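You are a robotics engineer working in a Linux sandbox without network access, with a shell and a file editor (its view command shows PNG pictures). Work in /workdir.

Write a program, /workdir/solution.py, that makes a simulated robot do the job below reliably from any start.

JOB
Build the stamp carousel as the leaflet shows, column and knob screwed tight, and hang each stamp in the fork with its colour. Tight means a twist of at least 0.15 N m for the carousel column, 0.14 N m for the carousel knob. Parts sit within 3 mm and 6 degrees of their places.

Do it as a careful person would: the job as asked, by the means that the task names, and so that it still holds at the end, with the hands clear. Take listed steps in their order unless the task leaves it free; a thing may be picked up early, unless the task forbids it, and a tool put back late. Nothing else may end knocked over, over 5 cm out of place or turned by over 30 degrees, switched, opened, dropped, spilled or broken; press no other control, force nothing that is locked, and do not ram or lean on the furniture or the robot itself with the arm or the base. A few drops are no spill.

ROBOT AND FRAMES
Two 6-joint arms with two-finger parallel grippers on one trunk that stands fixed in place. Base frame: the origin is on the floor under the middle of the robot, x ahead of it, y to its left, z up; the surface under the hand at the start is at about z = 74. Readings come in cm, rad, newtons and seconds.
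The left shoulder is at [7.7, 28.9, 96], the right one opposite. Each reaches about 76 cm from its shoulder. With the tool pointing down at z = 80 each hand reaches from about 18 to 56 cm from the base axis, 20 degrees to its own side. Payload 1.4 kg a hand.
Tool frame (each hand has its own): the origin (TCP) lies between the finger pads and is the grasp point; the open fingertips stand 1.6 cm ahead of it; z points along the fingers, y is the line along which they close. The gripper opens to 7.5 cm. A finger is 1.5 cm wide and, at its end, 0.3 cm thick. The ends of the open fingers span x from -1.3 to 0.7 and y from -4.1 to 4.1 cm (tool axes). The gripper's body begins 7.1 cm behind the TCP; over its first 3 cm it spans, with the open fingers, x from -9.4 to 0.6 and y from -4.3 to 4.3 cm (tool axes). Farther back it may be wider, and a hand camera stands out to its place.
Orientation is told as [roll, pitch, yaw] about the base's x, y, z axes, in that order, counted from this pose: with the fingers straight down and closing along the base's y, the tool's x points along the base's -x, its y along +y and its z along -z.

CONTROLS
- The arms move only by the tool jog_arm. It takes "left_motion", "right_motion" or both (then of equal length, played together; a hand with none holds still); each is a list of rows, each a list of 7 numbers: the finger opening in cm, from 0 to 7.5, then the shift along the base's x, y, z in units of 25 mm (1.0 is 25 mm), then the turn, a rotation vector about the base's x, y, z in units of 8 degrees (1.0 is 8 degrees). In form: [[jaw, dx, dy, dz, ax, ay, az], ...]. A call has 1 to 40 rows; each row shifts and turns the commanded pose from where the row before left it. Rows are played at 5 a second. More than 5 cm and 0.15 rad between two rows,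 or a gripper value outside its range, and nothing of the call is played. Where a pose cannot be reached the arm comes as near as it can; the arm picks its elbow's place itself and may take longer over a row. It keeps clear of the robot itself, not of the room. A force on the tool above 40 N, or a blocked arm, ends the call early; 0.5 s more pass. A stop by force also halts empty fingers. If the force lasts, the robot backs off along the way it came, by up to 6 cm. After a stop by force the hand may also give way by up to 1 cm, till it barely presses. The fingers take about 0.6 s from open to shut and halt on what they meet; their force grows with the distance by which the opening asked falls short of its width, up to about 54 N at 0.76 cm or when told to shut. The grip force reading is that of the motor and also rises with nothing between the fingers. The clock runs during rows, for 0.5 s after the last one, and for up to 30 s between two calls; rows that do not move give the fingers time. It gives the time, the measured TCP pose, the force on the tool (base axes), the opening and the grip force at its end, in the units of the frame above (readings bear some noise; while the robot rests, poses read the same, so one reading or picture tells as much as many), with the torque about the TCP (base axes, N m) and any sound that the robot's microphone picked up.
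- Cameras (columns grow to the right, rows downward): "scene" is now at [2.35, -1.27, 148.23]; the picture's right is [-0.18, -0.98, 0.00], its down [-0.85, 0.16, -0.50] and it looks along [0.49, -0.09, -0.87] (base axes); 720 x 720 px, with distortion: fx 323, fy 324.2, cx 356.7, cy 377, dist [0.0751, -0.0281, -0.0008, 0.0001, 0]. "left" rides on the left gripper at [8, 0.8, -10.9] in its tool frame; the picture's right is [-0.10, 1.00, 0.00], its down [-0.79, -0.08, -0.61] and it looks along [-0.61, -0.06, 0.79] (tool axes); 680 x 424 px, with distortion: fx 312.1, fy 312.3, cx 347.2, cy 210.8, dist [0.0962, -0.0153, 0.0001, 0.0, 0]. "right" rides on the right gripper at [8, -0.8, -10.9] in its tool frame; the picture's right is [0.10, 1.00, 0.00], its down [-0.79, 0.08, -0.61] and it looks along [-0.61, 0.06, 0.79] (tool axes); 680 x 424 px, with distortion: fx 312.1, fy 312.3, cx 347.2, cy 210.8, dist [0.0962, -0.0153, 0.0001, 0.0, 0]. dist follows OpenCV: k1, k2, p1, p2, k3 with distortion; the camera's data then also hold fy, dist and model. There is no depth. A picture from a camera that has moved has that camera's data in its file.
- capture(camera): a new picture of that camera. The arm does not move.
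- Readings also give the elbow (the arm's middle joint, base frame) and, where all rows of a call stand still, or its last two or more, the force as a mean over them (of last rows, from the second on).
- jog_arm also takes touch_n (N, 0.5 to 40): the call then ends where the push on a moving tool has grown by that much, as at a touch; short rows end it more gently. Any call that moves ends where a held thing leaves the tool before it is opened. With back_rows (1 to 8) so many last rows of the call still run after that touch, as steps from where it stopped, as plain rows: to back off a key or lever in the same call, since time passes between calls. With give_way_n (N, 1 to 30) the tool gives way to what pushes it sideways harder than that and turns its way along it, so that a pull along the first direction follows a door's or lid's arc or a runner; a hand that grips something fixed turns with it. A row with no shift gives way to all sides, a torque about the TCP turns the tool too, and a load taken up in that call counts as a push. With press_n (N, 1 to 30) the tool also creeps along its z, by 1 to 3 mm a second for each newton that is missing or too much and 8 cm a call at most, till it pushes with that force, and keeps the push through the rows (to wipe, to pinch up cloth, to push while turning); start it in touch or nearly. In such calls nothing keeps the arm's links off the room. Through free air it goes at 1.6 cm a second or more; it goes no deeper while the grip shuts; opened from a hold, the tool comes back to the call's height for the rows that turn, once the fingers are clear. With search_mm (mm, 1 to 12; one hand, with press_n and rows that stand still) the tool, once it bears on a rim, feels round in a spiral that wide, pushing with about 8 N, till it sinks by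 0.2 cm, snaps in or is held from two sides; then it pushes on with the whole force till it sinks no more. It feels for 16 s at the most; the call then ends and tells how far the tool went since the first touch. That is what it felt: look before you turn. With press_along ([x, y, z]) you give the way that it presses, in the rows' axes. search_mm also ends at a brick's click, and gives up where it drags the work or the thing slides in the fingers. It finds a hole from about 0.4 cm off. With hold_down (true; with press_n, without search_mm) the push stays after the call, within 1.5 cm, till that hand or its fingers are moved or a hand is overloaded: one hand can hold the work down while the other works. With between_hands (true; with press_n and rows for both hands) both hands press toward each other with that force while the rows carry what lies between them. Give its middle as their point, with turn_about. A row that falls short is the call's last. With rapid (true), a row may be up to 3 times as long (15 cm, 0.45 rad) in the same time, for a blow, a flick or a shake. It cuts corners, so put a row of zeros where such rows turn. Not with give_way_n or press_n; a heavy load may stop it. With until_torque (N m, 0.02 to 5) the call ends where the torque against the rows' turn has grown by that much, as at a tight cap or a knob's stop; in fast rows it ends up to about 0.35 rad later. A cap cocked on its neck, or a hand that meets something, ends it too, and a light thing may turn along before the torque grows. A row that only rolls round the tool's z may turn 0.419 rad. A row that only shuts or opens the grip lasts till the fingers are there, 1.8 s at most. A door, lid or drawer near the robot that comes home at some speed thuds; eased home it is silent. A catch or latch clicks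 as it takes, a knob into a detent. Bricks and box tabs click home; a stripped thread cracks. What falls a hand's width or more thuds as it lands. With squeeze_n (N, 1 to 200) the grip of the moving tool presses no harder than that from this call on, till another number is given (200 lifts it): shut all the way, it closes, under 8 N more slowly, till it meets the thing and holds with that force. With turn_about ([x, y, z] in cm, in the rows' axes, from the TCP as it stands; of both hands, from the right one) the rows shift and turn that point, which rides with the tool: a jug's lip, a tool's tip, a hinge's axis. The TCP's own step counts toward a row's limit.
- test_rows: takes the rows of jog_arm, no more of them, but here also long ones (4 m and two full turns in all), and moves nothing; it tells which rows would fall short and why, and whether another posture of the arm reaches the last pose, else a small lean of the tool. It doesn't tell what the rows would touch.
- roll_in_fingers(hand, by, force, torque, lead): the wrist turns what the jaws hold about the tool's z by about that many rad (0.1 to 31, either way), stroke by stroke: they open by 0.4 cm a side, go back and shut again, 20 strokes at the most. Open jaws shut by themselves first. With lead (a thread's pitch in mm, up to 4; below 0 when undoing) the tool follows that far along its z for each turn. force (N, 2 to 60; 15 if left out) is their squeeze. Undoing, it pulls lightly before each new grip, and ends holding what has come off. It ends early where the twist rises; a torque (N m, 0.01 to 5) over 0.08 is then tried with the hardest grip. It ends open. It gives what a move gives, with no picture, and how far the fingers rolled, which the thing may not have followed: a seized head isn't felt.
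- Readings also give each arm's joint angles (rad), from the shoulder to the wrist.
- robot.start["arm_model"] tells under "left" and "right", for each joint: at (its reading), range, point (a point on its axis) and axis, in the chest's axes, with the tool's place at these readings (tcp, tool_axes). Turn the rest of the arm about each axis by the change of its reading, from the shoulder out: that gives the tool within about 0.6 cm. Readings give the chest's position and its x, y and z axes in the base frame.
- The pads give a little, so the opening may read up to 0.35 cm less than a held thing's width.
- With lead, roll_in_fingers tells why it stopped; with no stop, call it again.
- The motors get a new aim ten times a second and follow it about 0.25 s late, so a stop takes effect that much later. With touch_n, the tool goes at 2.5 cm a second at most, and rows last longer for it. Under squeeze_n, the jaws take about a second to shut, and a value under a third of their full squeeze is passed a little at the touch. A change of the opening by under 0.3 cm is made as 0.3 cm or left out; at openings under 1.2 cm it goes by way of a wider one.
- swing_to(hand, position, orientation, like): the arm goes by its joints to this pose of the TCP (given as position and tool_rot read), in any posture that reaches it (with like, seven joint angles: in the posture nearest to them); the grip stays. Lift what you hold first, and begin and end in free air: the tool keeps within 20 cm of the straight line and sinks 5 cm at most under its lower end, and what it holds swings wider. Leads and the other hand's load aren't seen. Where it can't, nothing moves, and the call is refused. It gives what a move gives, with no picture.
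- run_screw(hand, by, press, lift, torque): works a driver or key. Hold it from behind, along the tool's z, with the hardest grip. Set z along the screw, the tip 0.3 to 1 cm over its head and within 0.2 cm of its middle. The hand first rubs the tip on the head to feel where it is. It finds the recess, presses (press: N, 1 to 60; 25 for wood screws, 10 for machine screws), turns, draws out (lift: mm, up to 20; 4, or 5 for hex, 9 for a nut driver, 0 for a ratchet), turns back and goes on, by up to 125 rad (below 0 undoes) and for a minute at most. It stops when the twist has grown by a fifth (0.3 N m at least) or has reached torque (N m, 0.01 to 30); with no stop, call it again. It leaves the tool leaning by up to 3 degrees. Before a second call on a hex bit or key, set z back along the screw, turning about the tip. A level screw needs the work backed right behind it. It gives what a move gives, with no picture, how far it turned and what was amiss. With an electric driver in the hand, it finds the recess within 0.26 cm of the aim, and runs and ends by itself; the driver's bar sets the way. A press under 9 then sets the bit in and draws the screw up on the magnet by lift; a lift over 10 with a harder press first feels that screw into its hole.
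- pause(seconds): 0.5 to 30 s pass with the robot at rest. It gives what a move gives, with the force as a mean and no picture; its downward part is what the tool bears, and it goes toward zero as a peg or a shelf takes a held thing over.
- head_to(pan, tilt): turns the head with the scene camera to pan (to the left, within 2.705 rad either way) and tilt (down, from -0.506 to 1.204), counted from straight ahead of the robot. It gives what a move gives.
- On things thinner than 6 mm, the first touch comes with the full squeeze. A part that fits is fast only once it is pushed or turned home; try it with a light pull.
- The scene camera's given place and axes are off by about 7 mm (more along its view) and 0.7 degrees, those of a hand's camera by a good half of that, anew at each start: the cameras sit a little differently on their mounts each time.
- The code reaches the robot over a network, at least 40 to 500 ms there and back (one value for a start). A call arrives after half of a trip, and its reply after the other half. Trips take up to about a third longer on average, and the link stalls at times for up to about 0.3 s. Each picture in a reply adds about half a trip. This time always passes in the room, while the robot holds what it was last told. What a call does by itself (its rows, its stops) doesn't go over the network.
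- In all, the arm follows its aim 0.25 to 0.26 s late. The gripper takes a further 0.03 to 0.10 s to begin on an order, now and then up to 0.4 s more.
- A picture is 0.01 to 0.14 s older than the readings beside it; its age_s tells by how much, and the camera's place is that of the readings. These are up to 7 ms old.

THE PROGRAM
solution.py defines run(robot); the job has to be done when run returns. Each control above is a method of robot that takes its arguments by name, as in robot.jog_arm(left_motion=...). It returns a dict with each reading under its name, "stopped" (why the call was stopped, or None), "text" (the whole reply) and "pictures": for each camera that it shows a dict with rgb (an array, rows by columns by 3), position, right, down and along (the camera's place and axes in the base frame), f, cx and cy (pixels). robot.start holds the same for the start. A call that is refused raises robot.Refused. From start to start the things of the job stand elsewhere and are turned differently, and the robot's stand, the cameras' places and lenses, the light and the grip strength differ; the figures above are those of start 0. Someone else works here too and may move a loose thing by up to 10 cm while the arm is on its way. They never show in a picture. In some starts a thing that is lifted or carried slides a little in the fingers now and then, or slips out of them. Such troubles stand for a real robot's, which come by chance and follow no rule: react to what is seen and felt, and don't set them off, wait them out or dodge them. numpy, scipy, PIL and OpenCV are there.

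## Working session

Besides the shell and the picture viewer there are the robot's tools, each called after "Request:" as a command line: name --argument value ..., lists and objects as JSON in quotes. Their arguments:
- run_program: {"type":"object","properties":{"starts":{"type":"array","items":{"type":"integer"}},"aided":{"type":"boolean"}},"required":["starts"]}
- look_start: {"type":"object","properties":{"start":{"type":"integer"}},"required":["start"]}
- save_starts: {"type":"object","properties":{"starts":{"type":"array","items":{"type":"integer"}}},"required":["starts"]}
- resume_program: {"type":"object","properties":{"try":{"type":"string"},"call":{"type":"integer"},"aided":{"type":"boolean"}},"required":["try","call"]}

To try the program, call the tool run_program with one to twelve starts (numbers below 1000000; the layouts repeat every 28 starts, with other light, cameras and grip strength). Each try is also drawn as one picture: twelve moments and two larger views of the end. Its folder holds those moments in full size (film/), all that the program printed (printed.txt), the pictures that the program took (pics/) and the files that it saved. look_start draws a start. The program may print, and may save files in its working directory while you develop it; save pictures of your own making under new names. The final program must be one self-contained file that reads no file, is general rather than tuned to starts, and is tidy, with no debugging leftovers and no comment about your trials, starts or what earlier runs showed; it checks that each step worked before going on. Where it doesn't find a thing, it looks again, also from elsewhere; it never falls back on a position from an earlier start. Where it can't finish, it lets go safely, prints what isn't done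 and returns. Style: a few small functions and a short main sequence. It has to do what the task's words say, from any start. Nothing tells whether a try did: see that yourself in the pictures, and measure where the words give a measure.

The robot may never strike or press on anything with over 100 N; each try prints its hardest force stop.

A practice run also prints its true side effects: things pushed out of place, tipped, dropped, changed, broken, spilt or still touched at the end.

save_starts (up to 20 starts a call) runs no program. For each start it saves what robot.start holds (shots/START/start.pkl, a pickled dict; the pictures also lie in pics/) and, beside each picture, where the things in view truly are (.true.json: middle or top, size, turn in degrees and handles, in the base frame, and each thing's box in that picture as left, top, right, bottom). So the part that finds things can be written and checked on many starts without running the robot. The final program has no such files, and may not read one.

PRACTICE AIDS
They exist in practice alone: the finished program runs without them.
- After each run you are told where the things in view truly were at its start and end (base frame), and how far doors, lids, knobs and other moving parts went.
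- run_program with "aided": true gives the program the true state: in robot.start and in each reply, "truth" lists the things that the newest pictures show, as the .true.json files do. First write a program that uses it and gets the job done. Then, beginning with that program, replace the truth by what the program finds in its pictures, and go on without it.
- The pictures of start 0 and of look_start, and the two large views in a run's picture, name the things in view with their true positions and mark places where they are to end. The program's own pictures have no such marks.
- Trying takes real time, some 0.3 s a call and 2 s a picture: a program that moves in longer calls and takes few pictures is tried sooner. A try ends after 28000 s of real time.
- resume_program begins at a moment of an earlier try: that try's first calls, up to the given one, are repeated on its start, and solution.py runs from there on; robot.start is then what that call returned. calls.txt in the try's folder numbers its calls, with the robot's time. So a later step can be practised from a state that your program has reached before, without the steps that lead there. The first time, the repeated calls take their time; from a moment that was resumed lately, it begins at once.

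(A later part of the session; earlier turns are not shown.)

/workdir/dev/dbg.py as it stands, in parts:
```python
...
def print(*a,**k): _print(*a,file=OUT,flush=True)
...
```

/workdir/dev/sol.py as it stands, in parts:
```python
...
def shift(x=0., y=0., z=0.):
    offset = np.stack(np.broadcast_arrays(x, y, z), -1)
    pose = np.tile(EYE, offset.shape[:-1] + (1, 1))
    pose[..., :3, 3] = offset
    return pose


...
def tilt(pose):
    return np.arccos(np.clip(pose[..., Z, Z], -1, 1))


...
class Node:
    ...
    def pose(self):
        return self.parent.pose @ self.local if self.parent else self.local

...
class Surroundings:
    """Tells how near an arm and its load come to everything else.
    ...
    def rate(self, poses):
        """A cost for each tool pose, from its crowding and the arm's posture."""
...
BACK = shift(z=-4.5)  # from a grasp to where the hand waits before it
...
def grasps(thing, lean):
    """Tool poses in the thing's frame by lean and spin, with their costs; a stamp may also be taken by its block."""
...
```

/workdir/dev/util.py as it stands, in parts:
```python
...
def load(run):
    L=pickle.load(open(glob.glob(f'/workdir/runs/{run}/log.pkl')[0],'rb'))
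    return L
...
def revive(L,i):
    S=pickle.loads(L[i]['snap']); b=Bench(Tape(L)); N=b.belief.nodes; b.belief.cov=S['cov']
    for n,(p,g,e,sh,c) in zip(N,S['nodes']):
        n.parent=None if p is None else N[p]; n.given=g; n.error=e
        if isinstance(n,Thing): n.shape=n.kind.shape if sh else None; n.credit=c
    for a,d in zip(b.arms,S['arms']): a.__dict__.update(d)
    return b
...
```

Request:
run_program --starts '[28,29,30,31,32,33,34,35,37,38,43,24]' --aided true

```text
start 28: the program ran to its end; ended at 1354 s after 725 calls; force stops 0; side effects: none; picture: runs/028_start28/film.png
truly, at the start (base frame, cm): carousel foot middle [51.0, -9.0, 76.3], turned -90.0 degrees; brass collar middle [58.2, -30.6, 75.2], turned 89.0 degrees; brass collar middle [43.0, -31.2, 75.2], turned -101.0 degrees; red handled stamp middle [29.8, 23.0, 77.2], turned 101.0 degrees; orange handled stamp middle [46.5, -35.5, 77.8], turned -90.0 degrees; yellow handled stamp middle [53.9, 27.2, 77.8], turned -16.0 degrees; green handled stamp middle [46.5, 20.5, 77.8], turned -90.0 degrees; teal handled stamp middle [48.6, 25.1, 77.8], turned -5.0 degrees; blue handled stamp middle [59.8, -43.7, 77.8], turned 57.0 degrees; purple handled stamp middle [42.2, -42.0, 77.8], turned 134.0 degrees; carousel wheel middle [51.0, 8.0, 76.5], turned -90.0 degrees; carousel column middle [47.0, -20.5, 81.4], turned -90.0 degrees; carousel knob middle [55.3, -21.8, 75.6], turned 11.0 degrees; stamp board middle [51.0, -9.0, 75.2], turned -90.0 degrees; stamp carousel leaflet middle [77.4, -12.3, 87.3], turned -85.0 degrees
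truly, at the end (base frame, cm): carousel foot middle [30.9, -5.8, 75.7], turned -68.0 degrees; brass collar middle [31.0, -5.8, 88.2], turned -37.0 degrees; red handled stamp middle [29.8, 23.0, 77.2], turned 101.0 degrees; orange handled stamp middle [33.7, -11.8, 84.3], turned 20.0 degrees; yellow handled stamp middle [37.1, -8.3, 84.3], turned 72.0 degrees; green handled stamp middle [46.5, 20.5, 77.8], turned -90.0 degrees; teal handled stamp middle [43.5, 25.7, 75.9], turned 173.0 degrees; blue handled stamp middle [59.8, -43.7, 77.8], turned 57.0 degrees; purple handled stamp middle [24.9, -3.4, 84.3], turned -111.0 degrees; pink handled stamp middle [65.0, -39.9, 77.2], turned 7.0 degrees; carousel wheel middle [30.9, -5.8, 86.5], turned -111.0 degrees; carousel column middle [30.9, -5.8, 83.0], turned 34.0 degrees; carousel knob middle [30.9, -5.8, 90.0], turned 125.0 degrees; stamp board middle [51.0, -9.0, 75.2], turned -90.0 degrees
246 c2 LET GO at z 7
293 knob LET GO at z 13
467 knob stopped in row 15 (right hand): the held thing left the tool
521 orange LET GO at z 4
563 yellow LET GO at z 5
650 purple LET GO at z 10

start 29: the program ran to its end; ended at 1486 s after 772 calls; force stops 0; side effects: none; picture: runs/028_start29/film.png
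truly, at the start (base frame, cm): carousel foot middle [51.0, 6.0, 76.3], turned -90.0 degrees; brass collar middle [51.9, -38.2, 74.6], turned -42.0 degrees; brass collar middle [46.1, -13.6, 75.2], turned -163.0 degrees; red handled stamp middle [32.8, 29.0, 77.2], turned -80.0 degrees; orange handled stamp middle [42.8, -20.2, 77.8], turned -169.0 degrees; yellow handled stamp middle [32.7, 17.7, 77.2], turned 12.0 degrees; green handled stamp middle [34.0, 35.5, 77.2], turned 9.0 degrees; teal handled stamp middle [54.4, 46.1, 77.4], turned 118.0 degrees; blue handled stamp middle [65.6, -26.6, 75.3], turned 40.0 degrees; purple handled stamp middle [46.5, -27.0, 77.8], turned -90.0 degrees; pink handled stamp middle [57.2, -18.2, 77.8], turned 12.0 degrees; carousel wheel middle [51.0, 23.0, 76.5], turned -90.0 degrees; carousel column middle [47.0, -5.5, 81.4], turned -90.0 degrees; carousel knob middle [61.1, -11.8, 75.4], turned -23.0 degrees; stamp board middle [51.0, 6.0, 75.2], turned -90.0 degrees
truly, at the end (base frame, cm): carousel foot middle [32.9, -6.9, 75.7], turned -122.0 degrees; brass collar middle [32.9, -6.9, 88.2], turned -178.0 degrees; red handled stamp middle [32.8, 29.0, 77.2], turned -80.0 degrees; orange handled stamp middle [42.8, -20.2, 77.8], turned -169.0 degrees; yellow handled stamp middle [32.7, 17.7, 77.2], turned 12.0 degrees; green handled stamp middle [34.0, 35.5, 77.2], turned 9.0 degrees; teal handled stamp middle [54.4, 46.1, 77.4], turned 118.0 degrees; blue handled stamp middle [65.6, -26.6, 75.3], turned 40.0 degrees; purple handled stamp middle [46.5, -27.0, 77.8], turned -90.0 degrees; pink handled stamp middle [56.5, -18.2, 77.8], turned 5.0 degrees; carousel wheel middle [32.9, -6.9, 86.5], turned -138.0 degrees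; carousel column middle [32.9, -6.9, 83.0], turned -48.0 degrees; carousel knob middle [35.3, -41.0, 75.1], turned 83.0 degrees; stamp board middle [51.0, 6.0, 75.2], turned -90.0 degrees
200 wheel stopped in row 5 (left hand): the held thing left the tool; 
296 knob LET GO at z 9
374 knob it doesn't go on
421 knob it doesn't go on
475 knob it doesn't go on
530 knob it doesn't go on
590 knob it doesn't go on
608 knob it isn't where it was
652 knob it doesn't go on
704 knob it doesn't go on
758 knob it doesn't go on

start 30: the program ran to its end; ended at 1809 s after 881 calls; force stops 0; side effects: none; picture: runs/028_start30/film.png
truly, at the start (base frame, cm): carousel foot middle [56.0, -4.0, 76.3], turned -90.0 degrees; brass collar middle [65.9, -28.7, 74.9], turned -112.0 degrees; brass collar middle [47.2, -27.6, 75.2], turned -177.0 degrees; red handled stamp middle [35.2, 13.4, 77.2], turned 22.0 degrees; orange handled stamp middle [47.7, -22.5, 77.8], turned -98.0 degrees; yellow handled stamp middle [58.0, 25.5, 77.8], turned -90.0 degrees; green handled stamp middle [34.5, 30.3, 77.2], turned -58.0 degrees; teal handled stamp middle [58.3, 32.9, 77.8], turned -176.0 degrees; blue handled stamp middle [66.5, -34.7, 77.5], turned 133.0 degrees; purple handled stamp middle [48.2, -38.5, 77.8], turned -91.0 degrees; pink handled stamp middle [64.7, -19.3, 77.8], turned 81.0 degrees; carousel wheel middle [56.0, 13.0, 76.5], turned -90.0 degrees; carousel column middle [52.0, -15.5, 81.4], turned -90.0 degrees; carousel knob middle [56.2, -36.2, 75.6], turned -16.0 degrees; stamp board middle [56.0, -4.0, 75.2], turned -90.0 degrees
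truly, at the end (base frame, cm): carousel foot middle [33.3, -7.3, 75.7], turned -57.0 degrees; brass collar middle [33.4, -7.3, 88.2], turned 1.0 degrees; red handled stamp middle [35.2, 13.4, 77.2], turned 22.0 degrees; orange handled stamp middle [34.6, -41.7, 77.2], turned -129.0 degrees; yellow handled stamp middle [39.0, -10.8, 84.3], turned 61.0 degrees; green handled stamp middle [34.5, 30.3, 77.2], turned -58.0 degrees; teal handled stamp middle [58.3, 32.9, 77.8], turned -176.0 degrees; blue handled stamp middle [71.3, -39.1, 75.3], turned -112.0 degrees; purple handled stamp middle [27.7, -3.9, 84.3], turned -119.0 degrees; pink handled stamp middle [64.7, -19.3, 77.8], turned 81.0 degrees; carousel wheel middle [33.4, -7.3, 86.5], turned -121.0 degrees; carousel column middle [33.3, -7.3, 83.0], turned -40.0 degrees; carousel knob middle [33.3, -7.3, 90.0], turned 49.0 degrees
277 c2 LET GO at z 4
283 c2 no hand can get at it
385 knob LET GO at z 8
548 blue no hand can get at it
557 blue no hand can get at it
572 yellow LET GO at z 9
641 yellow it isn't in its place
654 purple LET GO at z 15
666 purple no hand can get at it
689 blue no hand can get at it
698 blue no hand can get at it
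732 purple no hand can get at it
825 blue no hand can get at it
834 blue no hand can get at it
855 blue no hand can get at it
864 blue no hand can get at it

start 31: the program ran to its end; ended at 1904 s after 686 calls; force stops 0; side effects: none; picture: runs/028_start31/film.png
truly, at the start (base frame, cm): carousel foot middle [51.0, 1.0, 76.3], turned -90.0 degrees; brass collar middle [54.5, -40.6, 74.6], turned 147.0 degrees; brass collar middle [43.9, -16.2, 75.2], turned 121.0 degrees; red handled stamp middle [43.8, 35.0, 77.8], turned 85.0 degrees; orange handled stamp middle [42.6, -21.7, 77.8], turned 170.0 degrees; yellow handled stamp middle [50.0, 34.1, 77.8], turned -19.0 degrees; green handled stamp middle [28.8, 19.7, 77.2], turned 70.0 degrees; teal handled stamp middle [54.5, 36.9, 77.8], turned 5.0 degrees; blue handled stamp middle [65.3, -30.9, 75.3], turned -35.0 degrees; purple handled stamp middle [46.4, -27.7, 77.8], turned 105.0 degrees; pink handled stamp middle [56.8, -34.8, 77.8], turned 88.0 degrees; carousel wheel middle [51.0, 18.0, 76.5], turned -90.0 degrees; carousel column middle [47.0, -10.5, 81.4], turned -90.0 degrees; carousel knob middle [48.3, -21.3, 75.6], turned -27.0 degrees; stamp board middle [51.0, 1.0, 75.2], turned -90.0 degrees; stamp carousel leaflet middle [74.3, 1.9, 87.3], turned -98.0 degrees
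truly, at the end (base frame, cm): carousel foot middle [33.0, -6.7, 75.7], turned -104.0 degrees; brass collar middle [33.0, -6.8, 88.2], turned -166.0 degrees; red handled stamp middle [43.8, 35.0, 77.8], turned 85.0 degrees; orange handled stamp middle [42.6, -21.7, 77.8], turned 170.0 degrees; yellow handled stamp middle [50.0, 34.1, 77.8], turned -19.0 degrees; green handled stamp middle [28.8, 19.7, 77.2], turned 70.0 degrees; teal handled stamp middle [54.5, 36.9, 77.8], turned 5.0 degrees; blue handled stamp middle [61.5, -38.6, 75.5], turned 148.0 degrees; purple handled stamp middle [27.7, -3.0, 84.3], turned -126.0 degrees; pink handled stamp middle [61.6, -9.9, 75.3], turned -7.0 degrees; carousel wheel middle [33.0, -6.7, 86.5], turned -125.0 degrees; carousel column middle [33.0, -6.7, 83.0], turned -18.0 degrees; carousel knob middle [33.0, -6.7, 90.0], turned 112.0 degrees
233 c2 LET GO at z 5
285 knob LET GO at z 5
454 blue LET GO at z 13
462 blue no hand can get at it
477 purple LET GO at z 7
541 pink LET GO at z 23
555 pink no hand can get at it
572 blue no hand can get at it
573 blue no hand can get at it
582 pink no hand can get at it
593 pink no hand can get at it
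610 blue no hand can get at it
611 blue no hand can get at it
620 pink no hand can get at it
631 pink no hand can get at it
648 blue no hand can get at it
649 blue no hand can get at it
658 pink no hand can get at it
669 pink no hand can get at it

start 32: the program ran to its end; ended at 1031 s after 393 calls; force stops 0; side effects: none; picture: runs/028_start32/film.png
truly, at the start (base frame, cm): carousel foot middle [51.0, 1.0, 76.3], turned -90.0 degrees; brass collar middle [50.1, -35.6, 75.2], turned 152.0 degrees; brass collar middle [44.2, -20.0, 75.2], turned 123.0 degrees; red handled stamp middle [46.5, 36.0, 77.8], turned -90.0 degrees; orange handled stamp middle [46.5, -25.5, 77.8], turned -90.0 degrees; yellow handled stamp middle [51.0, 30.6, 77.8], turned -172.0 degrees; green handled stamp middle [36.0, 32.4, 75.3], turned -28.0 degrees; teal handled stamp middle [53.7, 37.2, 77.8], turned 100.0 degrees; blue handled stamp middle [51.6, -22.7, 77.8], turned -136.0 degrees; purple handled stamp middle [42.9, -33.8, 77.8], turned -89.0 degrees; pink handled stamp middle [59.3, -36.2, 77.8], turned 60.0 degrees; carousel wheel middle [51.0, 18.0, 76.5], turned -90.0 degrees; carousel column middle [47.0, -10.5, 81.4], turned -90.0 degrees; carousel knob middle [60.8, -8.5, 75.5], turned 175.0 degrees; stamp board middle [51.0, 1.0, 75.2], turned -90.0 degrees
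truly, at the end (base frame, cm): carousel foot middle [32.6, -4.6, 75.7], turned -111.0 degrees; brass collar middle [32.6, -4.6, 88.2], turned -104.0 degrees; red handled stamp middle [46.5, 36.1, 77.8], turned -90.0 degrees; orange handled stamp middle [46.6, -25.4, 77.8], turned -90.0 degrees; yellow handled stamp middle [51.0, 30.7, 77.8], turned -172.0 degrees; green handled stamp middle [36.0, 32.4, 75.3], turned -28.0 degrees; teal handled stamp middle [53.7, 37.3, 77.8], turned 100.0 degrees; blue handled stamp middle [51.7, -22.6, 77.8], turned -136.0 degrees; purple handled stamp middle [43.0, -33.7, 77.8], turned -89.0 degrees; pink handled stamp middle [59.4, -36.1, 77.8], turned 60.0 degrees; carousel wheel middle [32.6, -4.6, 86.5], turned -117.0 degrees; carousel column middle [32.6, -4.6, 83.0], turned 111.0 degrees; carousel knob middle [65.3, -11.3, 75.4], turned 16.0 degrees
200 c1 LET GO at z 9
317 c2 LET GO at z 11
370 knob LET GO at z 9
378 knob it isn't where it was
383 knob it isn't where it was
386 knob no hand can get at it
387 knob no hand can get at it
388 knob no hand can get at it
389 knob no hand can get at it
390 knob no hand can get at it
391 knob no hand can get at it
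392 knob no hand can get at it

start 33: the program ran to its end; ended at 1586 s after 761 calls; force stops 0; side effects: none; picture: runs/028_start33/film.png
truly, at the start (base frame, cm): carousel foot middle [51.0, 1.0, 76.3], turned -90.0 degrees; brass collar middle [54.2, -22.1, 75.2], turned 35.0 degrees; brass collar middle [43.4, -19.6, 75.2], turned -83.0 degrees; red handled stamp middle [46.4, 33.5, 77.8], turned -52.0 degrees; orange handled stamp middle [43.5, -23.5, 77.8], turned 0.0 degrees; green handled stamp middle [33.6, 17.8, 77.2], turned 127.0 degrees; teal handled stamp middle [52.6, 37.7, 77.8], turned -177.0 degrees; blue handled stamp middle [56.6, -38.1, 77.6], turned -40.0 degrees; purple handled stamp middle [46.4, -35.4, 77.8], turned -179.0 degrees; pink handled stamp middle [50.9, -41.4, 77.2], turned -157.0 degrees; carousel wheel middle [51.0, 18.0, 76.5], turned -90.0 degrees; carousel column middle [47.0, -10.5, 81.4], turned -90.0 degrees; carousel knob middle [60.9, -16.7, 75.4], turned 149.0 degrees; stamp board middle [51.0, 1.0, 75.2], turned -90.0 degrees
truly, at the end (base frame, cm): carousel foot middle [32.3, -5.8, 75.7], turned -105.0 degrees; brass collar middle [32.3, -5.8, 88.2], turned -96.0 degrees; red handled stamp middle [46.4, 33.5, 77.8], turned -52.0 degrees; orange handled stamp middle [31.9, -18.2, 75.3], turned 133.0 degrees; yellow handled stamp middle [53.0, 30.5, 77.8], turned -90.0 degrees; green handled stamp middle [33.6, 17.8, 77.2], turned 127.0 degrees; teal handled stamp middle [35.7, -0.1, 84.3], turned 153.0 degrees; blue handled stamp middle [56.6, -38.1, 77.6], turned -40.0 degrees; purple handled stamp middle [46.6, -35.2, 77.8], turned 171.0 degrees; pink handled stamp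 middle [26.0, -7.4, 84.3], turned -78.0 degrees; carousel wheel middle [32.4, -5.8, 86.5], turned -121.0 degrees; carousel column middle [32.3, -5.8, 83.0], turned 73.0 degrees; carousel knob middle [32.3, -5.8, 90.0], turned -97.0 degrees
50 column LET GO at z 10
196 c1 LET GO at z 10
326 knob LET GO at z 14
507 teal LET GO at z 11
572 orange LET GO at z 5
580 orange no hand can get at it
595 pink LET GO at z 12
654 pink stopped in row 6 (right hand): the held thing left the tool;
674 orange no hand can get at it
675 orange no hand can get at it
729 orange no hand can get at it
730 orange no hand can get at it
745 orange no hand can get at it
746 orange no hand can get at it

start 34: the program ran to its end; ended at 1819 s after 868 calls; force stops 0; side effects: none; picture: runs/028_start34/film.png
truly, at the start (base frame, cm): carousel foot middle [56.0, 11.0, 76.3], turned -90.0 degrees; brass collar middle [55.5, -28.0, 74.9], turned -48.0 degrees; brass collar middle [50.8, -8.0, 75.2], turned -145.0 degrees; red handled stamp middle [33.7, 36.1, 77.2], turned -86.0 degrees; orange handled stamp middle [50.2, -13.6, 77.8], turned 153.0 degrees; yellow handled stamp middle [41.4, 24.9, 77.2], turned -102.0 degrees; green handled stamp middle [51.0, 45.1, 77.8], turned -173.0 degrees; blue handled stamp middle [59.2, -9.5, 77.8], turned 71.0 degrees; purple handled stamp middle [49.6, -23.2, 77.8], turned 52.0 degrees; pink handled stamp middle [56.2, 1.5, 77.8], turned 93.0 degrees; carousel wheel middle [56.0, 28.0, 76.5], turned -90.0 degrees; carousel column middle [52.0, -0.5, 81.4], turned -90.0 degrees; carousel knob middle [63.4, -14.9, 75.6], turned 124.0 degrees; stamp board middle [56.0, 11.0, 75.2], turned -90.0 degrees
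truly, at the end (base frame, cm): carousel foot middle [31.9, -5.8, 75.7], turned -125.0 degrees; brass collar middle [31.9, -5.8, 88.2], turned 36.0 degrees; red handled stamp middle [33.7, 36.1, 77.2], turned -86.0 degrees; orange handled stamp middle [50.2, -13.6, 77.8], turned 153.0 degrees; yellow handled stamp middle [34.3, -11.9, 84.3], turned 20.0 degrees; green handled stamp middle [37.9, -8.4, 84.3], turned 73.0 degrees; teal handled stamp middle [58.0, 46.0, 77.8], turned -90.0 degrees; blue handled stamp middle [59.2, -9.5, 77.8], turned 71.0 degrees; purple handled stamp middle [29.4, 0.2, 84.3], turned -153.0 degrees; pink handled stamp middle [56.2, 1.5, 77.8], turned 93.0 degrees; carousel wheel middle [31.9, -5.8, 86.5], turned -158.0 degrees; carousel column middle [31.9, -5.8, 83.0], turned -10.0 degrees; carousel knob middle [31.9, -5.8, 90.0], turned -71.0 degrees; stamp board middle [56.0, 11.0, 75.2], turned -90.0 degrees
104 column the fingers missed it
248 wheel LET GO at z 11
300 c2 LET GO at z 13
356 knob LET GO at z 9
537 yellow LET GO at z 22
575 yellow stopped in row 23 (left hand): the held thing left the tool;
596 purple LET GO at z 8
686 green LET GO at z 4
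702 green stopped in row 6 (left hand): the held thing left the tool; 
829 green it isn't in its place

start 35: the program ran to its end; ended at 1654 s after 842 calls; force stops 0; side effects: none; picture: runs/028_start35/film.png
truly, at the start (base frame, cm): carousel foot middle [56.0, -4.0, 76.3], turned -90.0 degrees; brass collar middle [64.4, -31.2, 75.2], turned -171.0 degrees; brass collar middle [50.1, -20.1, 75.2], turned 86.0 degrees; red handled stamp middle [37.7, 27.5, 77.2], turned 19.0 degrees; orange handled stamp middle [48.3, -31.9, 77.8], turned 20.0 degrees; yellow handled stamp middle [52.0, 31.7, 77.8], turned -24.0 degrees; green handled stamp middle [38.3, 11.3, 77.2], turned 13.0 degrees; teal handled stamp middle [58.0, 31.0, 77.8], turned -90.0 degrees; blue handled stamp middle [64.4, -15.7, 77.8], turned -167.0 degrees; purple handled stamp middle [51.5, -37.0, 77.8], turned -90.0 degrees; pink handled stamp middle [56.4, -17.9, 77.8], turned -70.0 degrees; carousel wheel middle [56.0, 13.0, 76.5], turned -90.0 degrees; carousel column middle [52.0, -15.5, 81.4], turned -90.0 degrees; carousel knob middle [58.6, -42.5, 75.5], turned -30.0 degrees; stamp board middle [56.0, -4.0, 75.2], turned -90.0 degrees
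truly, at the end (base frame, cm): carousel foot middle [32.7, -7.2, 75.7], turned -57.0 degrees; brass collar middle [32.6, -7.2, 88.2], turned 95.0 degrees; red handled stamp middle [37.7, 27.5, 77.2], turned 19.0 degrees; orange handled stamp middle [48.3, -31.9, 77.8], turned 20.0 degrees; yellow handled stamp middle [37.9, -11.1, 84.3], turned 52.0 degrees; green handled stamp middle [39.2, -6.3, 84.3], turned 100.0 degrees; teal handled stamp middle [58.0, 31.0, 77.8], turned -90.0 degrees; blue handled stamp middle [64.4, -15.7, 77.8], turned -167.0 degrees; purple handled stamp middle [51.5, -37.0, 77.8], turned -90.0 degrees; pink handled stamp middle [26.3, -8.2, 84.3], turned -80.0 degrees; carousel wheel middle [32.6, -7.2, 86.5], turned -127.0 degrees; carousel column middle [32.7, -7.2, 83.0], turned -7.0 degrees; carousel knob middle [32.7, -7.2, 90.0], turned -147.0 degrees
53 column LET GO at z 8
61 column it isn't where it was
66 column it isn't where it was
71 column it isn't where it was
308 c2 LET GO at z 5
364 knob LET GO at z 6
555 yellow LET GO at z 4
617 yellow it isn't in its place
630 green LET GO at z 10
728 pink LET GO at z 11

start 37: the program ran to its end; ended at 370 s after 77 calls; force stops 0; side effects: none; picture: runs/028_start37/film.png
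truly, at the start (base frame, cm): carousel foot middle [51.0, 1.0, 76.3], turned -90.0 degrees; brass collar middle [54.0, -22.5, 75.2], turned -24.0 degrees; brass collar middle [45.7, -20.2, 75.2], turned 19.0 degrees; red handled stamp middle [37.3, 21.9, 77.2], turned -45.0 degrees; orange handled stamp middle [46.5, -25.5, 77.8], turned -90.0 degrees; yellow handled stamp middle [48.2, 35.5, 77.8], turned -89.0 degrees; green handled stamp middle [43.0, 30.4, 77.8], turned -54.0 degrees; teal handled stamp middle [53.0, 36.0, 77.8], turned -90.0 degrees; blue handled stamp middle [63.4, -22.8, 77.2], turned 15.0 degrees; purple handled stamp middle [43.9, -31.3, 77.8], turned -46.0 degrees; pink handled stamp middle [58.2, -40.9, 77.2], turned -79.0 degrees; carousel wheel middle [51.0, 18.0, 76.5], turned -90.0 degrees; carousel column middle [47.0, -10.5, 81.4], turned -90.0 degrees; carousel knob middle [47.6, -42.0, 75.0], turned -109.0 degrees
truly, at the end (base frame, cm): carousel foot middle [32.0, -5.7, 75.7], turned -105.0 degrees; brass collar middle [54.0, -22.5, 75.2], turned -24.0 degrees; brass collar middle [45.7, -20.2, 75.2], turned 19.0 degrees; red handled stamp middle [37.3, 21.9, 77.2], turned -45.0 degrees; orange handled stamp middle [46.5, -25.5, 77.8], turned -90.0 degrees; yellow handled stamp middle [48.2, 35.5, 77.8], turned -89.0 degrees; green handled stamp middle [43.0, 30.4, 77.8], turned -54.0 degrees; teal handled stamp middle [53.0, 36.0, 77.8], turned -90.0 degrees; blue handled stamp middle [63.4, -22.8, 77.2], turned 15.0 degrees; purple handled stamp middle [43.9, -31.3, 77.8], turned -46.0 degrees; pink handled stamp middle [58.2, -40.9, 77.2], turned -79.0 degrees; carousel wheel middle [51.0, 18.0, 76.5], turned -90.0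 degrees; carousel column middle [38.7, -18.6, 75.3], turned -30.0 degrees; carousel knob middle [47.6, -42.0, 75.0], turned -109.0 degrees
54 column LET GO at z 7
62 column it isn't where it was
67 column it isn't where it was
70 column no hand can get at it
71 column no hand can get at it
72 column no hand can get at it
73 column no hand can get at it
74 column no hand can get at it
75 column no hand can get at it
76 column no hand can get at it

start 38: the program ran to its end; ended at 1347 s after 720 calls; force stops 0; side effects: none; picture: runs/028_start38/film.png
truly, at the start (base frame, cm): carousel foot middle [56.0, -4.0, 76.3], turned -90.0 degrees; brass collar middle [60.2, -46.3, 74.6], turned -49.0 degrees; brass collar middle [48.2, -26.2, 75.2], turned -69.0 degrees; red handled stamp middle [41.5, 25.1, 75.3], turned -65.0 degrees; orange handled stamp middle [51.4, -20.8, 77.8], turned 97.0 degrees; yellow handled stamp middle [58.9, 25.3, 77.8], turned -86.0 degrees; green handled stamp middle [51.5, 25.5, 77.8], turned -90.0 degrees; teal handled stamp middle [58.0, 31.0, 77.8], turned -90.0 degrees; blue handled stamp middle [71.1, -17.7, 75.3], turned -168.0 degrees; purple handled stamp middle [51.5, -37.0, 77.8], turned -90.0 degrees; pink handled stamp middle [55.4, -31.8, 77.8], turned -157.0 degrees; carousel wheel middle [56.0, 13.0, 76.5], turned -90.0 degrees; carousel column middle [52.0, -15.5, 81.4], turned -90.0 degrees; carousel knob middle [68.2, -30.7, 75.0], turned -100.0 degrees
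truly, at the end (base frame, cm): carousel foot middle [33.1, -7.0, 75.7], turned -56.0 degrees; brass collar middle [33.1, -7.0, 88.2], turned -37.0 degrees; red handled stamp middle [41.5, 25.1, 75.3], turned -65.0 degrees; orange handled stamp middle [51.4, -20.8, 77.8], turned 97.0 degrees; yellow handled stamp middle [38.8, -10.3, 84.3], turned 60.0 degrees; green handled stamp middle [51.5, 25.5, 77.8], turned -90.0 degrees; teal handled stamp middle [36.4, -1.2, 84.3], turned 151.0 degrees; blue handled stamp middle [71.1, -17.7, 75.3], turned -168.0 degrees; purple handled stamp middle [51.5, -37.0, 77.8], turned -90.0 degrees; pink handled stamp middle [26.9, -8.8, 84.3], turned -75.0 degrees; carousel wheel middle [33.1, -7.0, 86.5], turned -119.0 degrees; carousel column middle [33.1, -7.0, 83.0], turned -42.0 degrees; carousel knob middle [33.1, -7.0, 90.0], turned -21.0 degrees
257 c2 LET GO at z 5
306 knob LET GO at z 15
322 knob the fingers missed it
514 teal LET GO at z 8
595 yellow LET GO at z 9
667 pink LET GO at z 6

start 43: the program ran to its end; ended at 1024 s after 382 calls; force stops 0; side effects: none; picture: runs/028_start43/film.png
truly, at the start (base frame, cm): carousel foot middle [51.0, -9.0, 76.3], turned -90.0 degrees; brass collar middle [57.2, -46.3, 75.2], turned 38.0 degrees; brass collar middle [42.5, -32.7, 75.2], turned -90.0 degrees; red handled stamp middle [27.9, 11.2, 77.2], turned 135.0 degrees; orange handled stamp middle [45.6, -28.6, 77.8], turned 160.0 degrees; yellow handled stamp middle [47.9, 26.2, 77.8], turned 35.0 degrees; green handled stamp middle [36.3, 12.3, 77.2], turned 162.0 degrees; teal handled stamp middle [54.1, 26.8, 77.8], turned 116.0 degrees; blue handled stamp middle [56.1, -24.7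, 77.8], turned -32.0 degrees; purple handled stamp middle [46.5, -42.0, 77.8], turned -90.0 degrees; pink handled stamp middle [63.1, -48.1, 77.2], turned -31.0 degrees; carousel wheel middle [51.0, 8.0, 76.5], turned -90.0 degrees; carousel column middle [47.0, -20.5, 81.4], turned -90.0 degrees; carousel knob middle [51.2, -51.6, 75.0], turned -36.0 degrees
truly, at the end (base frame, cm): carousel foot middle [32.9, -6.2, 75.7], turned -63.0 degrees; brass collar middle [32.9, -6.1, 88.2], turned -67.0 degrees; red handled stamp middle [27.9, 11.2, 77.2], turned 135.0 degrees; orange handled stamp middle [45.6, -28.6, 77.8], turned 160.0 degrees; yellow handled stamp middle [47.9, 26.2, 77.8], turned 35.0 degrees; green handled stamp middle [36.3, 12.3, 77.2], turned 162.0 degrees; teal handled stamp middle [54.1, 26.8, 77.8], turned 116.0 degrees; blue handled stamp middle [56.1, -24.7, 77.8], turned -32.0 degrees; purple handled stamp middle [46.5, -42.0, 77.8], turned -90.0 degrees; pink handled stamp middle [53.9, -34.9, 77.8], turned -9.0 degrees; carousel wheel middle [32.9, -6.2, 86.5], turned -118.0 degrees; carousel column middle [32.9, -6.2, 83.0], turned -20.0 degrees; carousel knob middle [51.2, -51.6, 75.0], turned -36.0 degrees; stamp board middle [51.0, -9.0, 75.2], turned -90.0 degrees
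23 foot stopped in row 7 (right hand): the held thing left the tool;
52 column stopped in row 7 (right hand): the held thing left the tool;
259 wheel LET GO at z 12
348 knob LET GO at z 5
354 knob no hand can get at it
372 knob no hand can get at it
375 knob no hand can get at it
376 knob no hand can get at it
377 knob no hand can get at it
378 knob no hand can get at it
379 knob no hand can get at it
380 knob no hand can get at it
381 knob no hand can get at it

start 24: the program ran to its end; ended at 1341 s after 754 calls; force stops 0; side effects: none; picture: runs/028_start24/film.png
truly, at the start (base frame, cm): carousel foot middle [51.0, -4.0, 76.3], turned -90.0 degrees; brass collar middle [62.6, -39.0, 74.6], turned 168.0 degrees; brass collar middle [43.4, -26.3, 75.2], turned 99.0 degrees; red handled stamp middle [43.2, 29.8, 77.8], turned 129.0 degrees; orange handled stamp middle [44.1, -31.2, 77.8], turned 111.0 degrees; yellow handled stamp middle [53.0, 25.5, 77.8], turned -90.0 degrees; green handled stamp middle [31.8, 15.8, 77.2], turned 82.0 degrees; teal handled stamp middle [54.5, 35.5, 77.5], turned -37.0 degrees; blue handled stamp middle [49.0, -26.1, 77.8], turned -57.0 degrees; purple handled stamp middle [46.6, -38.2, 77.8], turned -145.0 degrees; pink handled stamp middle [59.1, -13.8, 77.8], turned -38.0 degrees; carousel wheel middle [51.0, 13.0, 76.5], turned -90.0 degrees; carousel column middle [47.0, -15.5, 81.4], turned -90.0 degrees; carousel knob middle [58.4, -23.7, 75.6], turned -19.0 degrees; stamp board middle [51.0, -4.0, 75.2], turned -90.0 degrees
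truly, at the end (base frame, cm): carousel foot middle [32.2, -7.2, 75.7], turned -63.0 degrees; brass collar middle [32.1, -7.1, 88.2], turned 167.0 degrees; red handled stamp middle [30.5, -13.6, 84.3], turned -16.0 degrees; orange handled stamp middle [35.5, -12.7, 84.3], turned 31.0 degrees; yellow handled stamp middle [53.0, 25.5, 77.8], turned -90.0 degrees; green handled stamp middle [31.8, 15.8, 77.2], turned 82.0 degrees; teal handled stamp middle [33.7, -0.8, 84.3], turned 167.0 degrees; blue handled stamp middle [49.0, -26.1, 77.8], turned -57.0 degrees; purple handled stamp middle [46.6, -38.2, 77.8], turned -145.0 degrees; pink handled stamp middle [59.1, -13.8, 77.8], turned -38.0 degrees; carousel wheel middle [32.1, -7.1, 86.5], turned -103.0 degrees; carousel column middle [32.2, -7.2, 83.0], turned 107.0 degrees; carousel knob middle [32.2, -7.2, 90.0], turned 98.0 degrees
180 c1 LET GO at z 11
282 c2 LET GO at z 8
335 knob LET GO at z 9
534 red LET GO at z 6
604 red it isn't in its place
619 teal LET GO at z 10
687 orange LET GO at z 4
```

```bash
cd /workdir/dev
python3 lg.py 028_start43 340 356 knob | grep LOOK | cut -c1-160; echo; python3 lg.py 028_start29 296 335 knob | grep LOOK | cut -c1-160; echo;  python3 lg.py 028_start32 370 387 knob | grep LOOK | cut -c1-160; echo; python3 lg.py 028_start37 54 71 column | grep LOOK | cut -c1-160; echo; python3 lg.py 028_start35 54 85 column | grep LOOK | cut -c1-160;echo; python3 lg.py 028_start31 462 463 blue; python3 lg.py 028_start31 555 556 pink; python3 lg.py 028_start33 580 581 orange;  python3 lg.py 028_start30 548 549 blue
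```

```text
340 LOOK r knob:.92/1.0 |kno [51.2,-51.6,75.0] t0 e[-.0,-.31,-.0] t0
342 LOOK r knob:.83/1.0 |kno [51.2,-51.6,75.0] t0 e[-.0,-.31,-.0] t0
345 LOOK r knob:.84/.5 |kno [51.3,-51.6,78.4] t0 e[.01,-.32,-.17] t1
354 LOOK s knob:.75/1.0 SEAR:knob=1 |kno [51.2,-51.6,75.0] t0 e[24.82,2.25,.48] t90
355 LOOK s knob:.72/1.0 |kno [51.2,-51.6,75.0] t0 e[24.81,2.26,.48] t90

302 LOOK s knob:.90/.9 SEAR:knob=1 |kno [62.3,-17.6,75.0] t180 e[-.29,1.28,.0] t0
304 LOOK r knob:.53/.8 knob:.59/.8 SEAR:knob=1 |kno [62.3,-17.6,75.0] t180 e[-.22,1.46,.0] t0
306 LOOK r knob:.36/.9 SEAR:knob=0 |kno [62.3,-17.6,75.0] t180 e[-.23,1.44,.0] t0
314 LOOK r knob:.69/.6 |kno [62.6,-17.7,78.4] t178 e[-.17,1.54,-.02] t2
316 LOOK r knob:.84/.6 |kno [45.9,-38.7,77.3] t178 e[-.23,1.09,.11] t4
321 LOOK r knob:.76/1.0
323 LOOK r knob:.80/1.0
325 LOOK r knob:.72/1.0
330 LOOK r knob:.78/.5 |kno [46.4,-39.0,78.0] t180 e[-.36,1.12,.06] t1

376 LOOK s knob:.55/1.0 SEAR:knob=1 |kno [65.3,-11.3,75.4] t143 e[-1.1,-.8,-.4] t0
378 LOOK r knob:.28/1.0 SEAR:knob=0 |kno [65.3,-11.3,75.4] t143 e[-1.1,-.8,-.4] t0
381 LOOK s knob:.62/1.0 SEAR:knob=1 |kno [65.3,-11.3,75.4] t143 e[-1.71,-.58,-.4] t0
383 LOOK r knob:.33/1.0 SEAR:knob=0 |kno [65.3,-11.3,75.4] t143 e[-1.71,-.58,-.4] t0
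386 LOOK s knob:.66/1.0 SEAR:knob=1 |kno [65.3,-11.3,75.4] t143 e[6.75,-19.69,.07] t91

60 LOOK s colu:.52/1.0 SEAR:column=1 |col [38.7,-18.6,75.3] t96 e[.27,.93,.5] t90
62 LOOK r colu:.20/1.0 SEAR:column=0 |col [38.7,-18.6,75.3] t96 e[.26,.94,.5] t90
65 LOOK s colu:.55/1.0 SEAR:column=1 |col [38.7,-18.6,75.3] t96 e[.3,.9,.5] t90
67 LOOK r colu:.22/1.0 SEAR:column=0 |col [38.7,-18.6,75.3] t96 e[.29,.91,.5] t90
70 LOOK s colu:.73/.3 SEAR:column=1 |col [38.7,-18.6,75.3] t96 e[32.37,19.25,5.5] t0

59 LOOK s colu:.63/.9 SEAR:column=1 |col [39.9,-17.2,75.3] t90 e[13.19,29.25,6.1] t0
61 LOOK l colu:.10/.9 SEAR:column=0 |col [39.9,-17.2,75.3] t90 e[13.19,29.26,6.1] t0
64 LOOK s colu:.61/.9 SEAR:column=1 |col [39.9,-17.2,75.3] t90 e[13.22,29.3,6.1] t0
66 LOOK l colu:.08/.9 SEAR:column=0 |col [39.9,-17.2,75.3] t90 e[13.22,29.3,6.1] t0
69 LOOK s SEAR:column=1 |col [39.9,-17.2,75.3] t90 e[6.95,64.8,.67] t91
71 LOOK l colu:.03/1.0 SEAR:column=0 |col [39.9,-17.2,75.3] t90 e[6.95,64.8,.67] t91
74 LOOK s colu:.65/1.0 SEAR:column=1 |col [39.9,-17.2,75.3] t90 e[.1,1.12,.32] t88
76 LOOK r colu:.57/1.0 colu:.60/1.0 SEAR:column=1 |col [39.9,-17.2,75.3] t90 e[.37,1.08,-.08] t86
78 LOOK r colu:.51/1.0 |col [39.9,-17.2,75.3] t90 e[.45,1.11,-.15] t86
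83 LOOK r colu:.73/.7 |col [40.0,-17.1,78.3] t90 e[.28,1.11,-.06] t90

462 LOOK r blue:.75/1.0 |blu [61.5,-38.6,75.5] t98 e[.38,1.26,-.11] t95 y148/-3
555 LOOK l pink:.84/.9 |pin [61.6,-9.9,75.3] t94 e[.03,1.42,-.05] t93 y-7/13
580 LOOK l oran:.81/1.0 |ora [31.9,-18.2,75.3] t94 e[.49,.28,.02] t95 y133/-11
548 LOOK r blue:.80/1.0 |blu [71.3,-39.1,75.3] t94 e[-.59,1.02,-.01] t93 y-112/-3
```

```bash
cd /workdir/dev && cat > mv2.sh <<'EOF'
#!/bin/bash
# mv2.sh size cols run/spec ... : montage over several runs
S=$1; C=$2; shift 2; i=0
for a in "$@"; do python3 vw.py ${a%%/*} 1 $S ${a##*/}; cp ../view/a.png /tmp/m_$i.png; i=$((i+1)); done
python3 - <<E
import cv2,numpy as np
ims=[cv2.resize(cv2.imread('/tmp/m_%d.png'%k),($S,$S)) for k in range($i)]
while len(ims)%$C: ims.append(ims[0]*0)
cv2.imwrite('/workdir/view/a.png',np.vstack([np.hstack(ims[k:k+$C]) for k in range(0,len(ims),$C)]))
E
EOF
chmod +x mv2.sh; ./mv2.sh 380 4 028_start43/354:knob:70 028_start29/304:knob:8 028_start29/323:knob:8 028_start29/325:knob:8 028_start32/378:knob:12 028_start37/62:column:24 028_start37/60:column:30 028_start35/59:foot:50 028_start31/462:blue:30 028_start31/555:pink:30 028_start33/580:orange:30 028_start30/548:blue:30
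```

```text
(no output)
```

View /workdir/view/a.png

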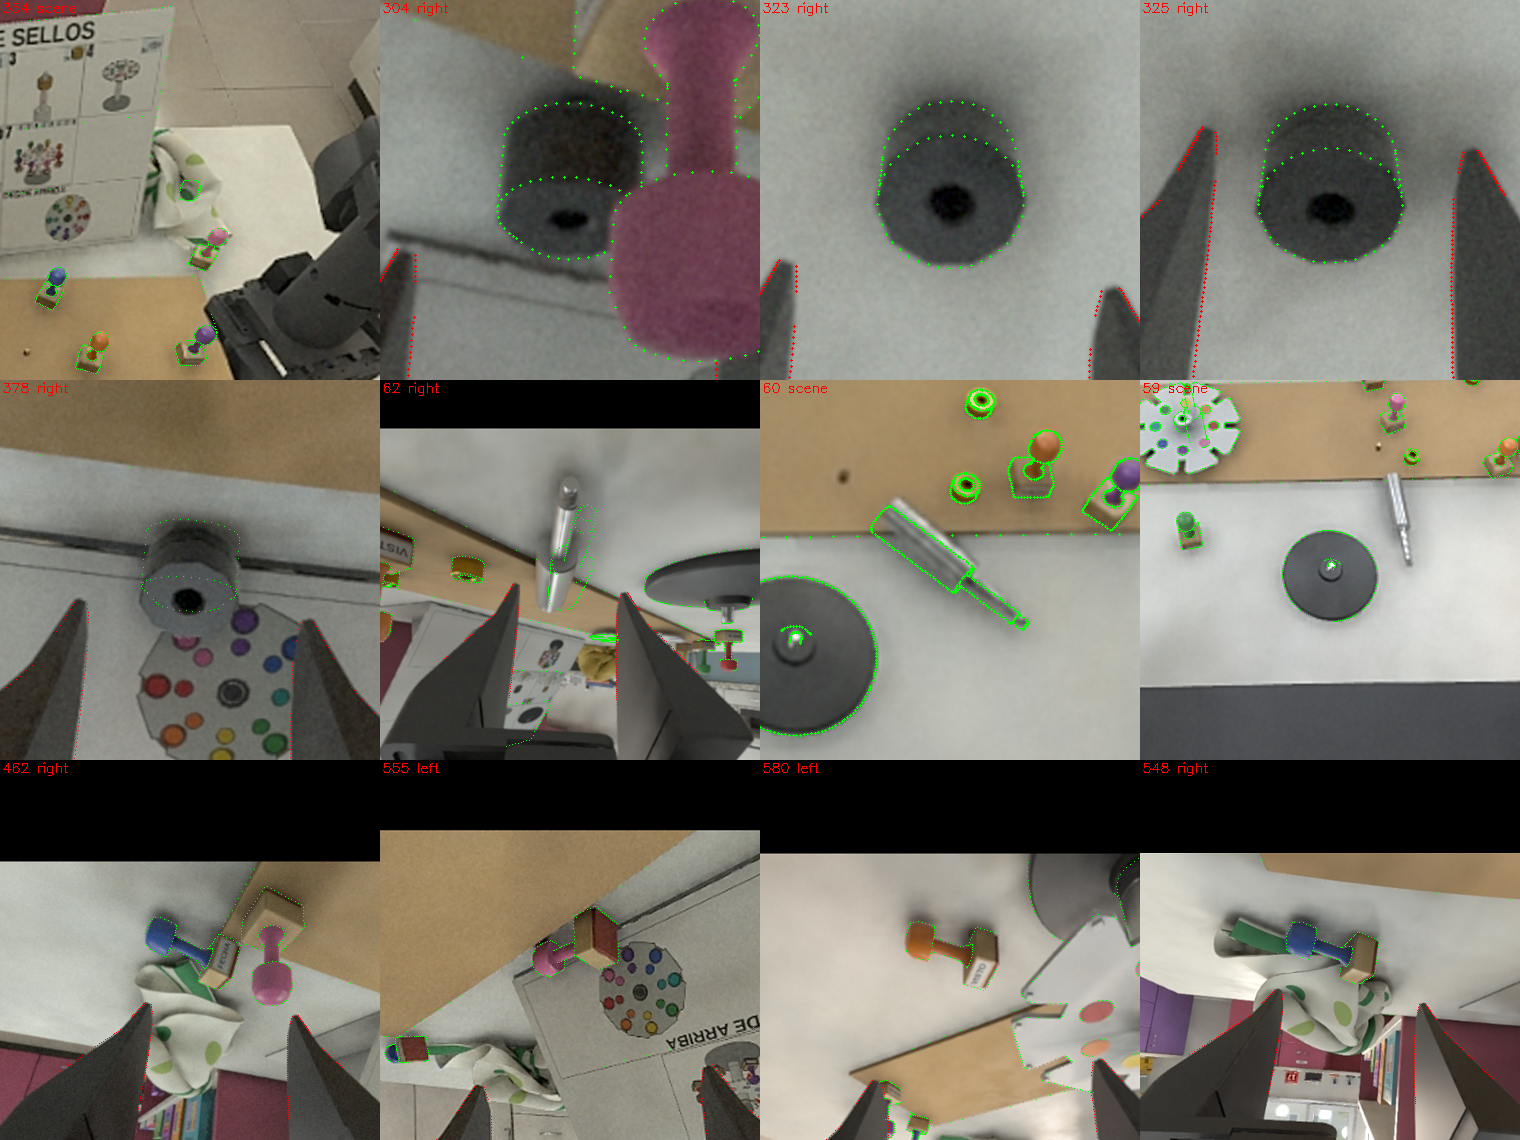

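```bash
cd /workdir/dev && cat > t8.py <<'EOF'
from util import *
for run,i,n in (('31',572,'blue'),('31',582,'pink'),('33',675,'orange'),('30',689,'blue')):
    L=load('028_start'+run); i=max(k for k in range(i+1) if 'snap' in L[k]); b=revive(L,i); t=b.things[n+' stamp']; del L
    print(run,n,t.pose[:3,3],t.pose[:3,Z])
    for arm in b.arms:
      for spare,extra in ((1,2.4),(.4,2.4),(.4,1.2)):
        around = Surroundings(arm, t.kind.width+extra,spare)
        choices, costs = grasps(t, np.pi)
        there = t.pose @ choices
        r=around.rate(np.array([there, there @ BACK, shift(z=3) @ there]))+costs
        taking=r.sum(0)
        print('  ',arm.side,spare,extra,[int(np.isfinite(x).sum()) for x in r], [(int(np.degrees(np.pi-tilt(choices[i,j]))),int(np.degrees(np.pi-tilt(there[i,j]))),int(taking[i,j])) for i,j in zip(*np.where(np.isfinite(taking)))][:6])
EOF
python3 t8.py
```

```text
31 blue [ 61.81 -34.13  75.8 ] [ 0.   -0.99 -0.12]
   left 1 2.4 [0, 0, 0] []
   left 0.4 2.4 [0, 0, 0] []
   left 0.4 1.2 [0, 0, 0] []
   right 1 2.4 [9, 165, 122] [(119, 24, 96), (114, 19, 79), (109, 15, 71), (105, 11, 71), (99, 8, 78), (115, 19, 93)]
   right 0.4 2.4 [35, 188, 166] [(130, 34, 202), (130, 37, 52), (124, 29, 131), (124, 32, 47), (119, 24, 96), (119, 28, 43)]
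   right 0.4 1.2 [61, 189, 237] [(130, 37, 56), (124, 29, 137), (124, 32, 50), (124, 38, 52), (119, 24, 101), (119, 28, 46)]
31 pink [62.03 -5.32 75.43] [-0.14 -0.99 -0.05]
   left 1 2.4 [0, 33, 21] []
   left 0.4 2.4 [0, 52, 37] []
   left 0.4 1.2 [0, 52, 52] []
   right 1 2.4 [0, 88, 76] []
   right 0.4 2.4 [9, 116, 126] [(89, 19, 80), (69, 24, 44), (64, 29, 30), (59, 34, 28), (54, 38, 26), (49, 43, 25)]
   right 0.4 1.2 [25, 116, 138] [(89, 19, 75), (89, 29, 34), (84, 20, 33), (84, 30, 32), (79, 22, 30), (74, 20, 113)]
33 orange [ 34.68 -15.74  75.49] [-0.73 -0.68 -0.06]
   left 1 2.4 [0, 2, 1] []
   left 0.4 2.4 [0, 3, 5] []
   left 0.4 1.2 [0, 3, 5] []
   right 1 2.4 [0, 40, 24] []
   right 0.4 2.4 [7, 76, 62] [(69, 25, 23)]
   right 0.4 1.2 [16, 77, 75] [(99, 30, 40), (95, 29, 34), (89, 29, 31), (84, 30, 29), (74, 26, 23), (69, 30, 21)]
30 blue [ 71.79 -35.06  75.47] [-0.36 -0.93 -0.05]
   left 1 2.4 [0, 0, 0] []
   left 0.4 2.4 [0, 0, 0] []
   left 0.4 1.2 [0, 0, 0] []
   right 1 2.4 [0, 90, 43] []
   right 0.4 2.4 [0, 112, 76] []
   right 0.4 1.2 [6, 117, 158] [(75, 35, 102), (80, 32, 83), (85, 31, 79), (90, 30, 87), (95, 30, 110)]
```

```bash
cd /workdir/dev && python3 lg.py 028_start34 92 116 column | cut -c1-150; echo; python3 lg.py 028_start38 310 332 knob | cut -c1-150 | grep -E "LOOK|^32[12]"; grep -h "real" ../runs/028_*/say.txt | cut -c1-80
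```

```text
92 182s r 7 31.7,-4.5,87.8 g0.9 F-1,-2,-12 T-0.03   
93 184s r 1 31.8,-4.5,87.8 g0.9 F0,0,-7 T-0.02   
94 185s r 2 31.8,-4.5,87.8 g1.0 F0,1,-4 T-0.04   
95 189s r 15 32.4,-5.1,87.5 g1.0 F0,0,4 T0.03   
96 192s r 15 31.9,-5.8,87.5 g1.0 F-1,-1,4 T0.02   
97 194s r 1 31.9,-5.7,87.6 g1.0 F-1,0,0 T-0.03   
98 195s r 2 32.0,-5.7,87.6 g4.8 F1,1,0 T0.01   
99 203s r 36 30.9,-4.6,87.7 g4.8 F0,-1,0 T-0.05   
100 LOOK r colu:.74/1.0 |col [31.9,-5.8,83.4] t0 e[.58,.44,.11] t0
101 LOOK l colu:.93/.6 |col [31.9,-5.8,83.4] t0 e[.59,.45,.12] t0
102 206s r 1 31.6,-5.1,87.8 g4.8 F-1,-2,0 T0.00   
103 207s r 1 31.6,-5.0,87.8 g4.8 F1,-1,0 T-0.01   
104 210s r 2 31.7,-4.9,87.9 g1.0 F0,-1,0 T0.02   
105 211s r 1 31.6,-4.9,87.9 g1.0 F1,2,-1 T0.05   
106 213s r 2 31.7,-4.9,87.9 g5.0 F0,0,1 T0.03   
107 215s r 7 31.6,-5.1,92.5 g5.0 F0,2,0 T0.01   
108 219s l 14 26.8,35.0,96.8 g7.5 F-1,1,-1 T-0.01   
109 220s l 0 26.8,34.9,96.8 g7.5 F0,1,-1 T-0.01   
110 226s r 24 26.3,-36.4,97.1 g5.0 F0,0,0 T0.02   
111 227s r 0 26.3,-36.4,97.1 g5.0 F0,0,0 T0.01   
112 LOOK s colu:.73/1.0 |col [31.9,-5.8,83.4] t0 e[.59,.44,.12] t0
113 232s r 15 31.6,-5.0,89.3 g5.0 F1,0,0 T0.02   
114 LOOK r colu:.66/1.0 |col [31.9,-5.8,83.4] t0 e[.6,.44,.11] t0
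115 235s r 8 31.6,-5.0,84.7 g5.0 F1,0,0 T-0.04   

312 LOOK s knob:.82/1.0 SEAR:knob=1 |kno [67.0,-30.7,75.5] t87 e[.44,.34,-.5] t0
314 LOOK r knob:.27/1.0 SEAR:knob=0 |kno [67.0,-30.7,75.5] t87 e[.44,.35,-.5] t0
316 LOOK r knob:.18/1.0 SEAR:knob=0 |kno [67.0,-30.7,75.5] t87 e[.44,.35,-.5] t0
321 560s r 1 67.1,-31.6,75.8 g5.3 F2,0,0 T0.00   
322 561s r 2 67.2,-31.6,75.8 g2.0 F0,0,0 T-0.01   
328 LOOK s knob:.18/1.0 knob:1.00/1.0 SEAR:knob=1 |kno [67.3,-31.5,75.5] t87 e[-.27,.57,.3] t89
330 LOOK r knob:.89/1.0 |kno [67.3,-31.5,75.5] t87 e[-.06,.44,-.02] t92
[754 1341s] real 3069 cpu 300 pics 202
[725 1353s] real 3330 cpu 406 pics 193
[772 1486s] real 2918 cpu 110 pics 182
[881 1809s] real 4945 cpu 1263 pics 246
[686 1903s] real 4790 cpu 1152 pics 197
[393 816s] real 3606 cpu 856 pics 101
[761 1586s] real 4423 cpu 936 pics 214
[868 1818s] real 3739 cpu 322 pics 238
[842 1654s] real 3710 cpu 386 pics 227
[77 155s] real 1666 cpu 745 pics 27
[720 1347s] real 2941 cpu 259 pics 186
[382 810s] real 4045 cpu 1267 pics 110
```

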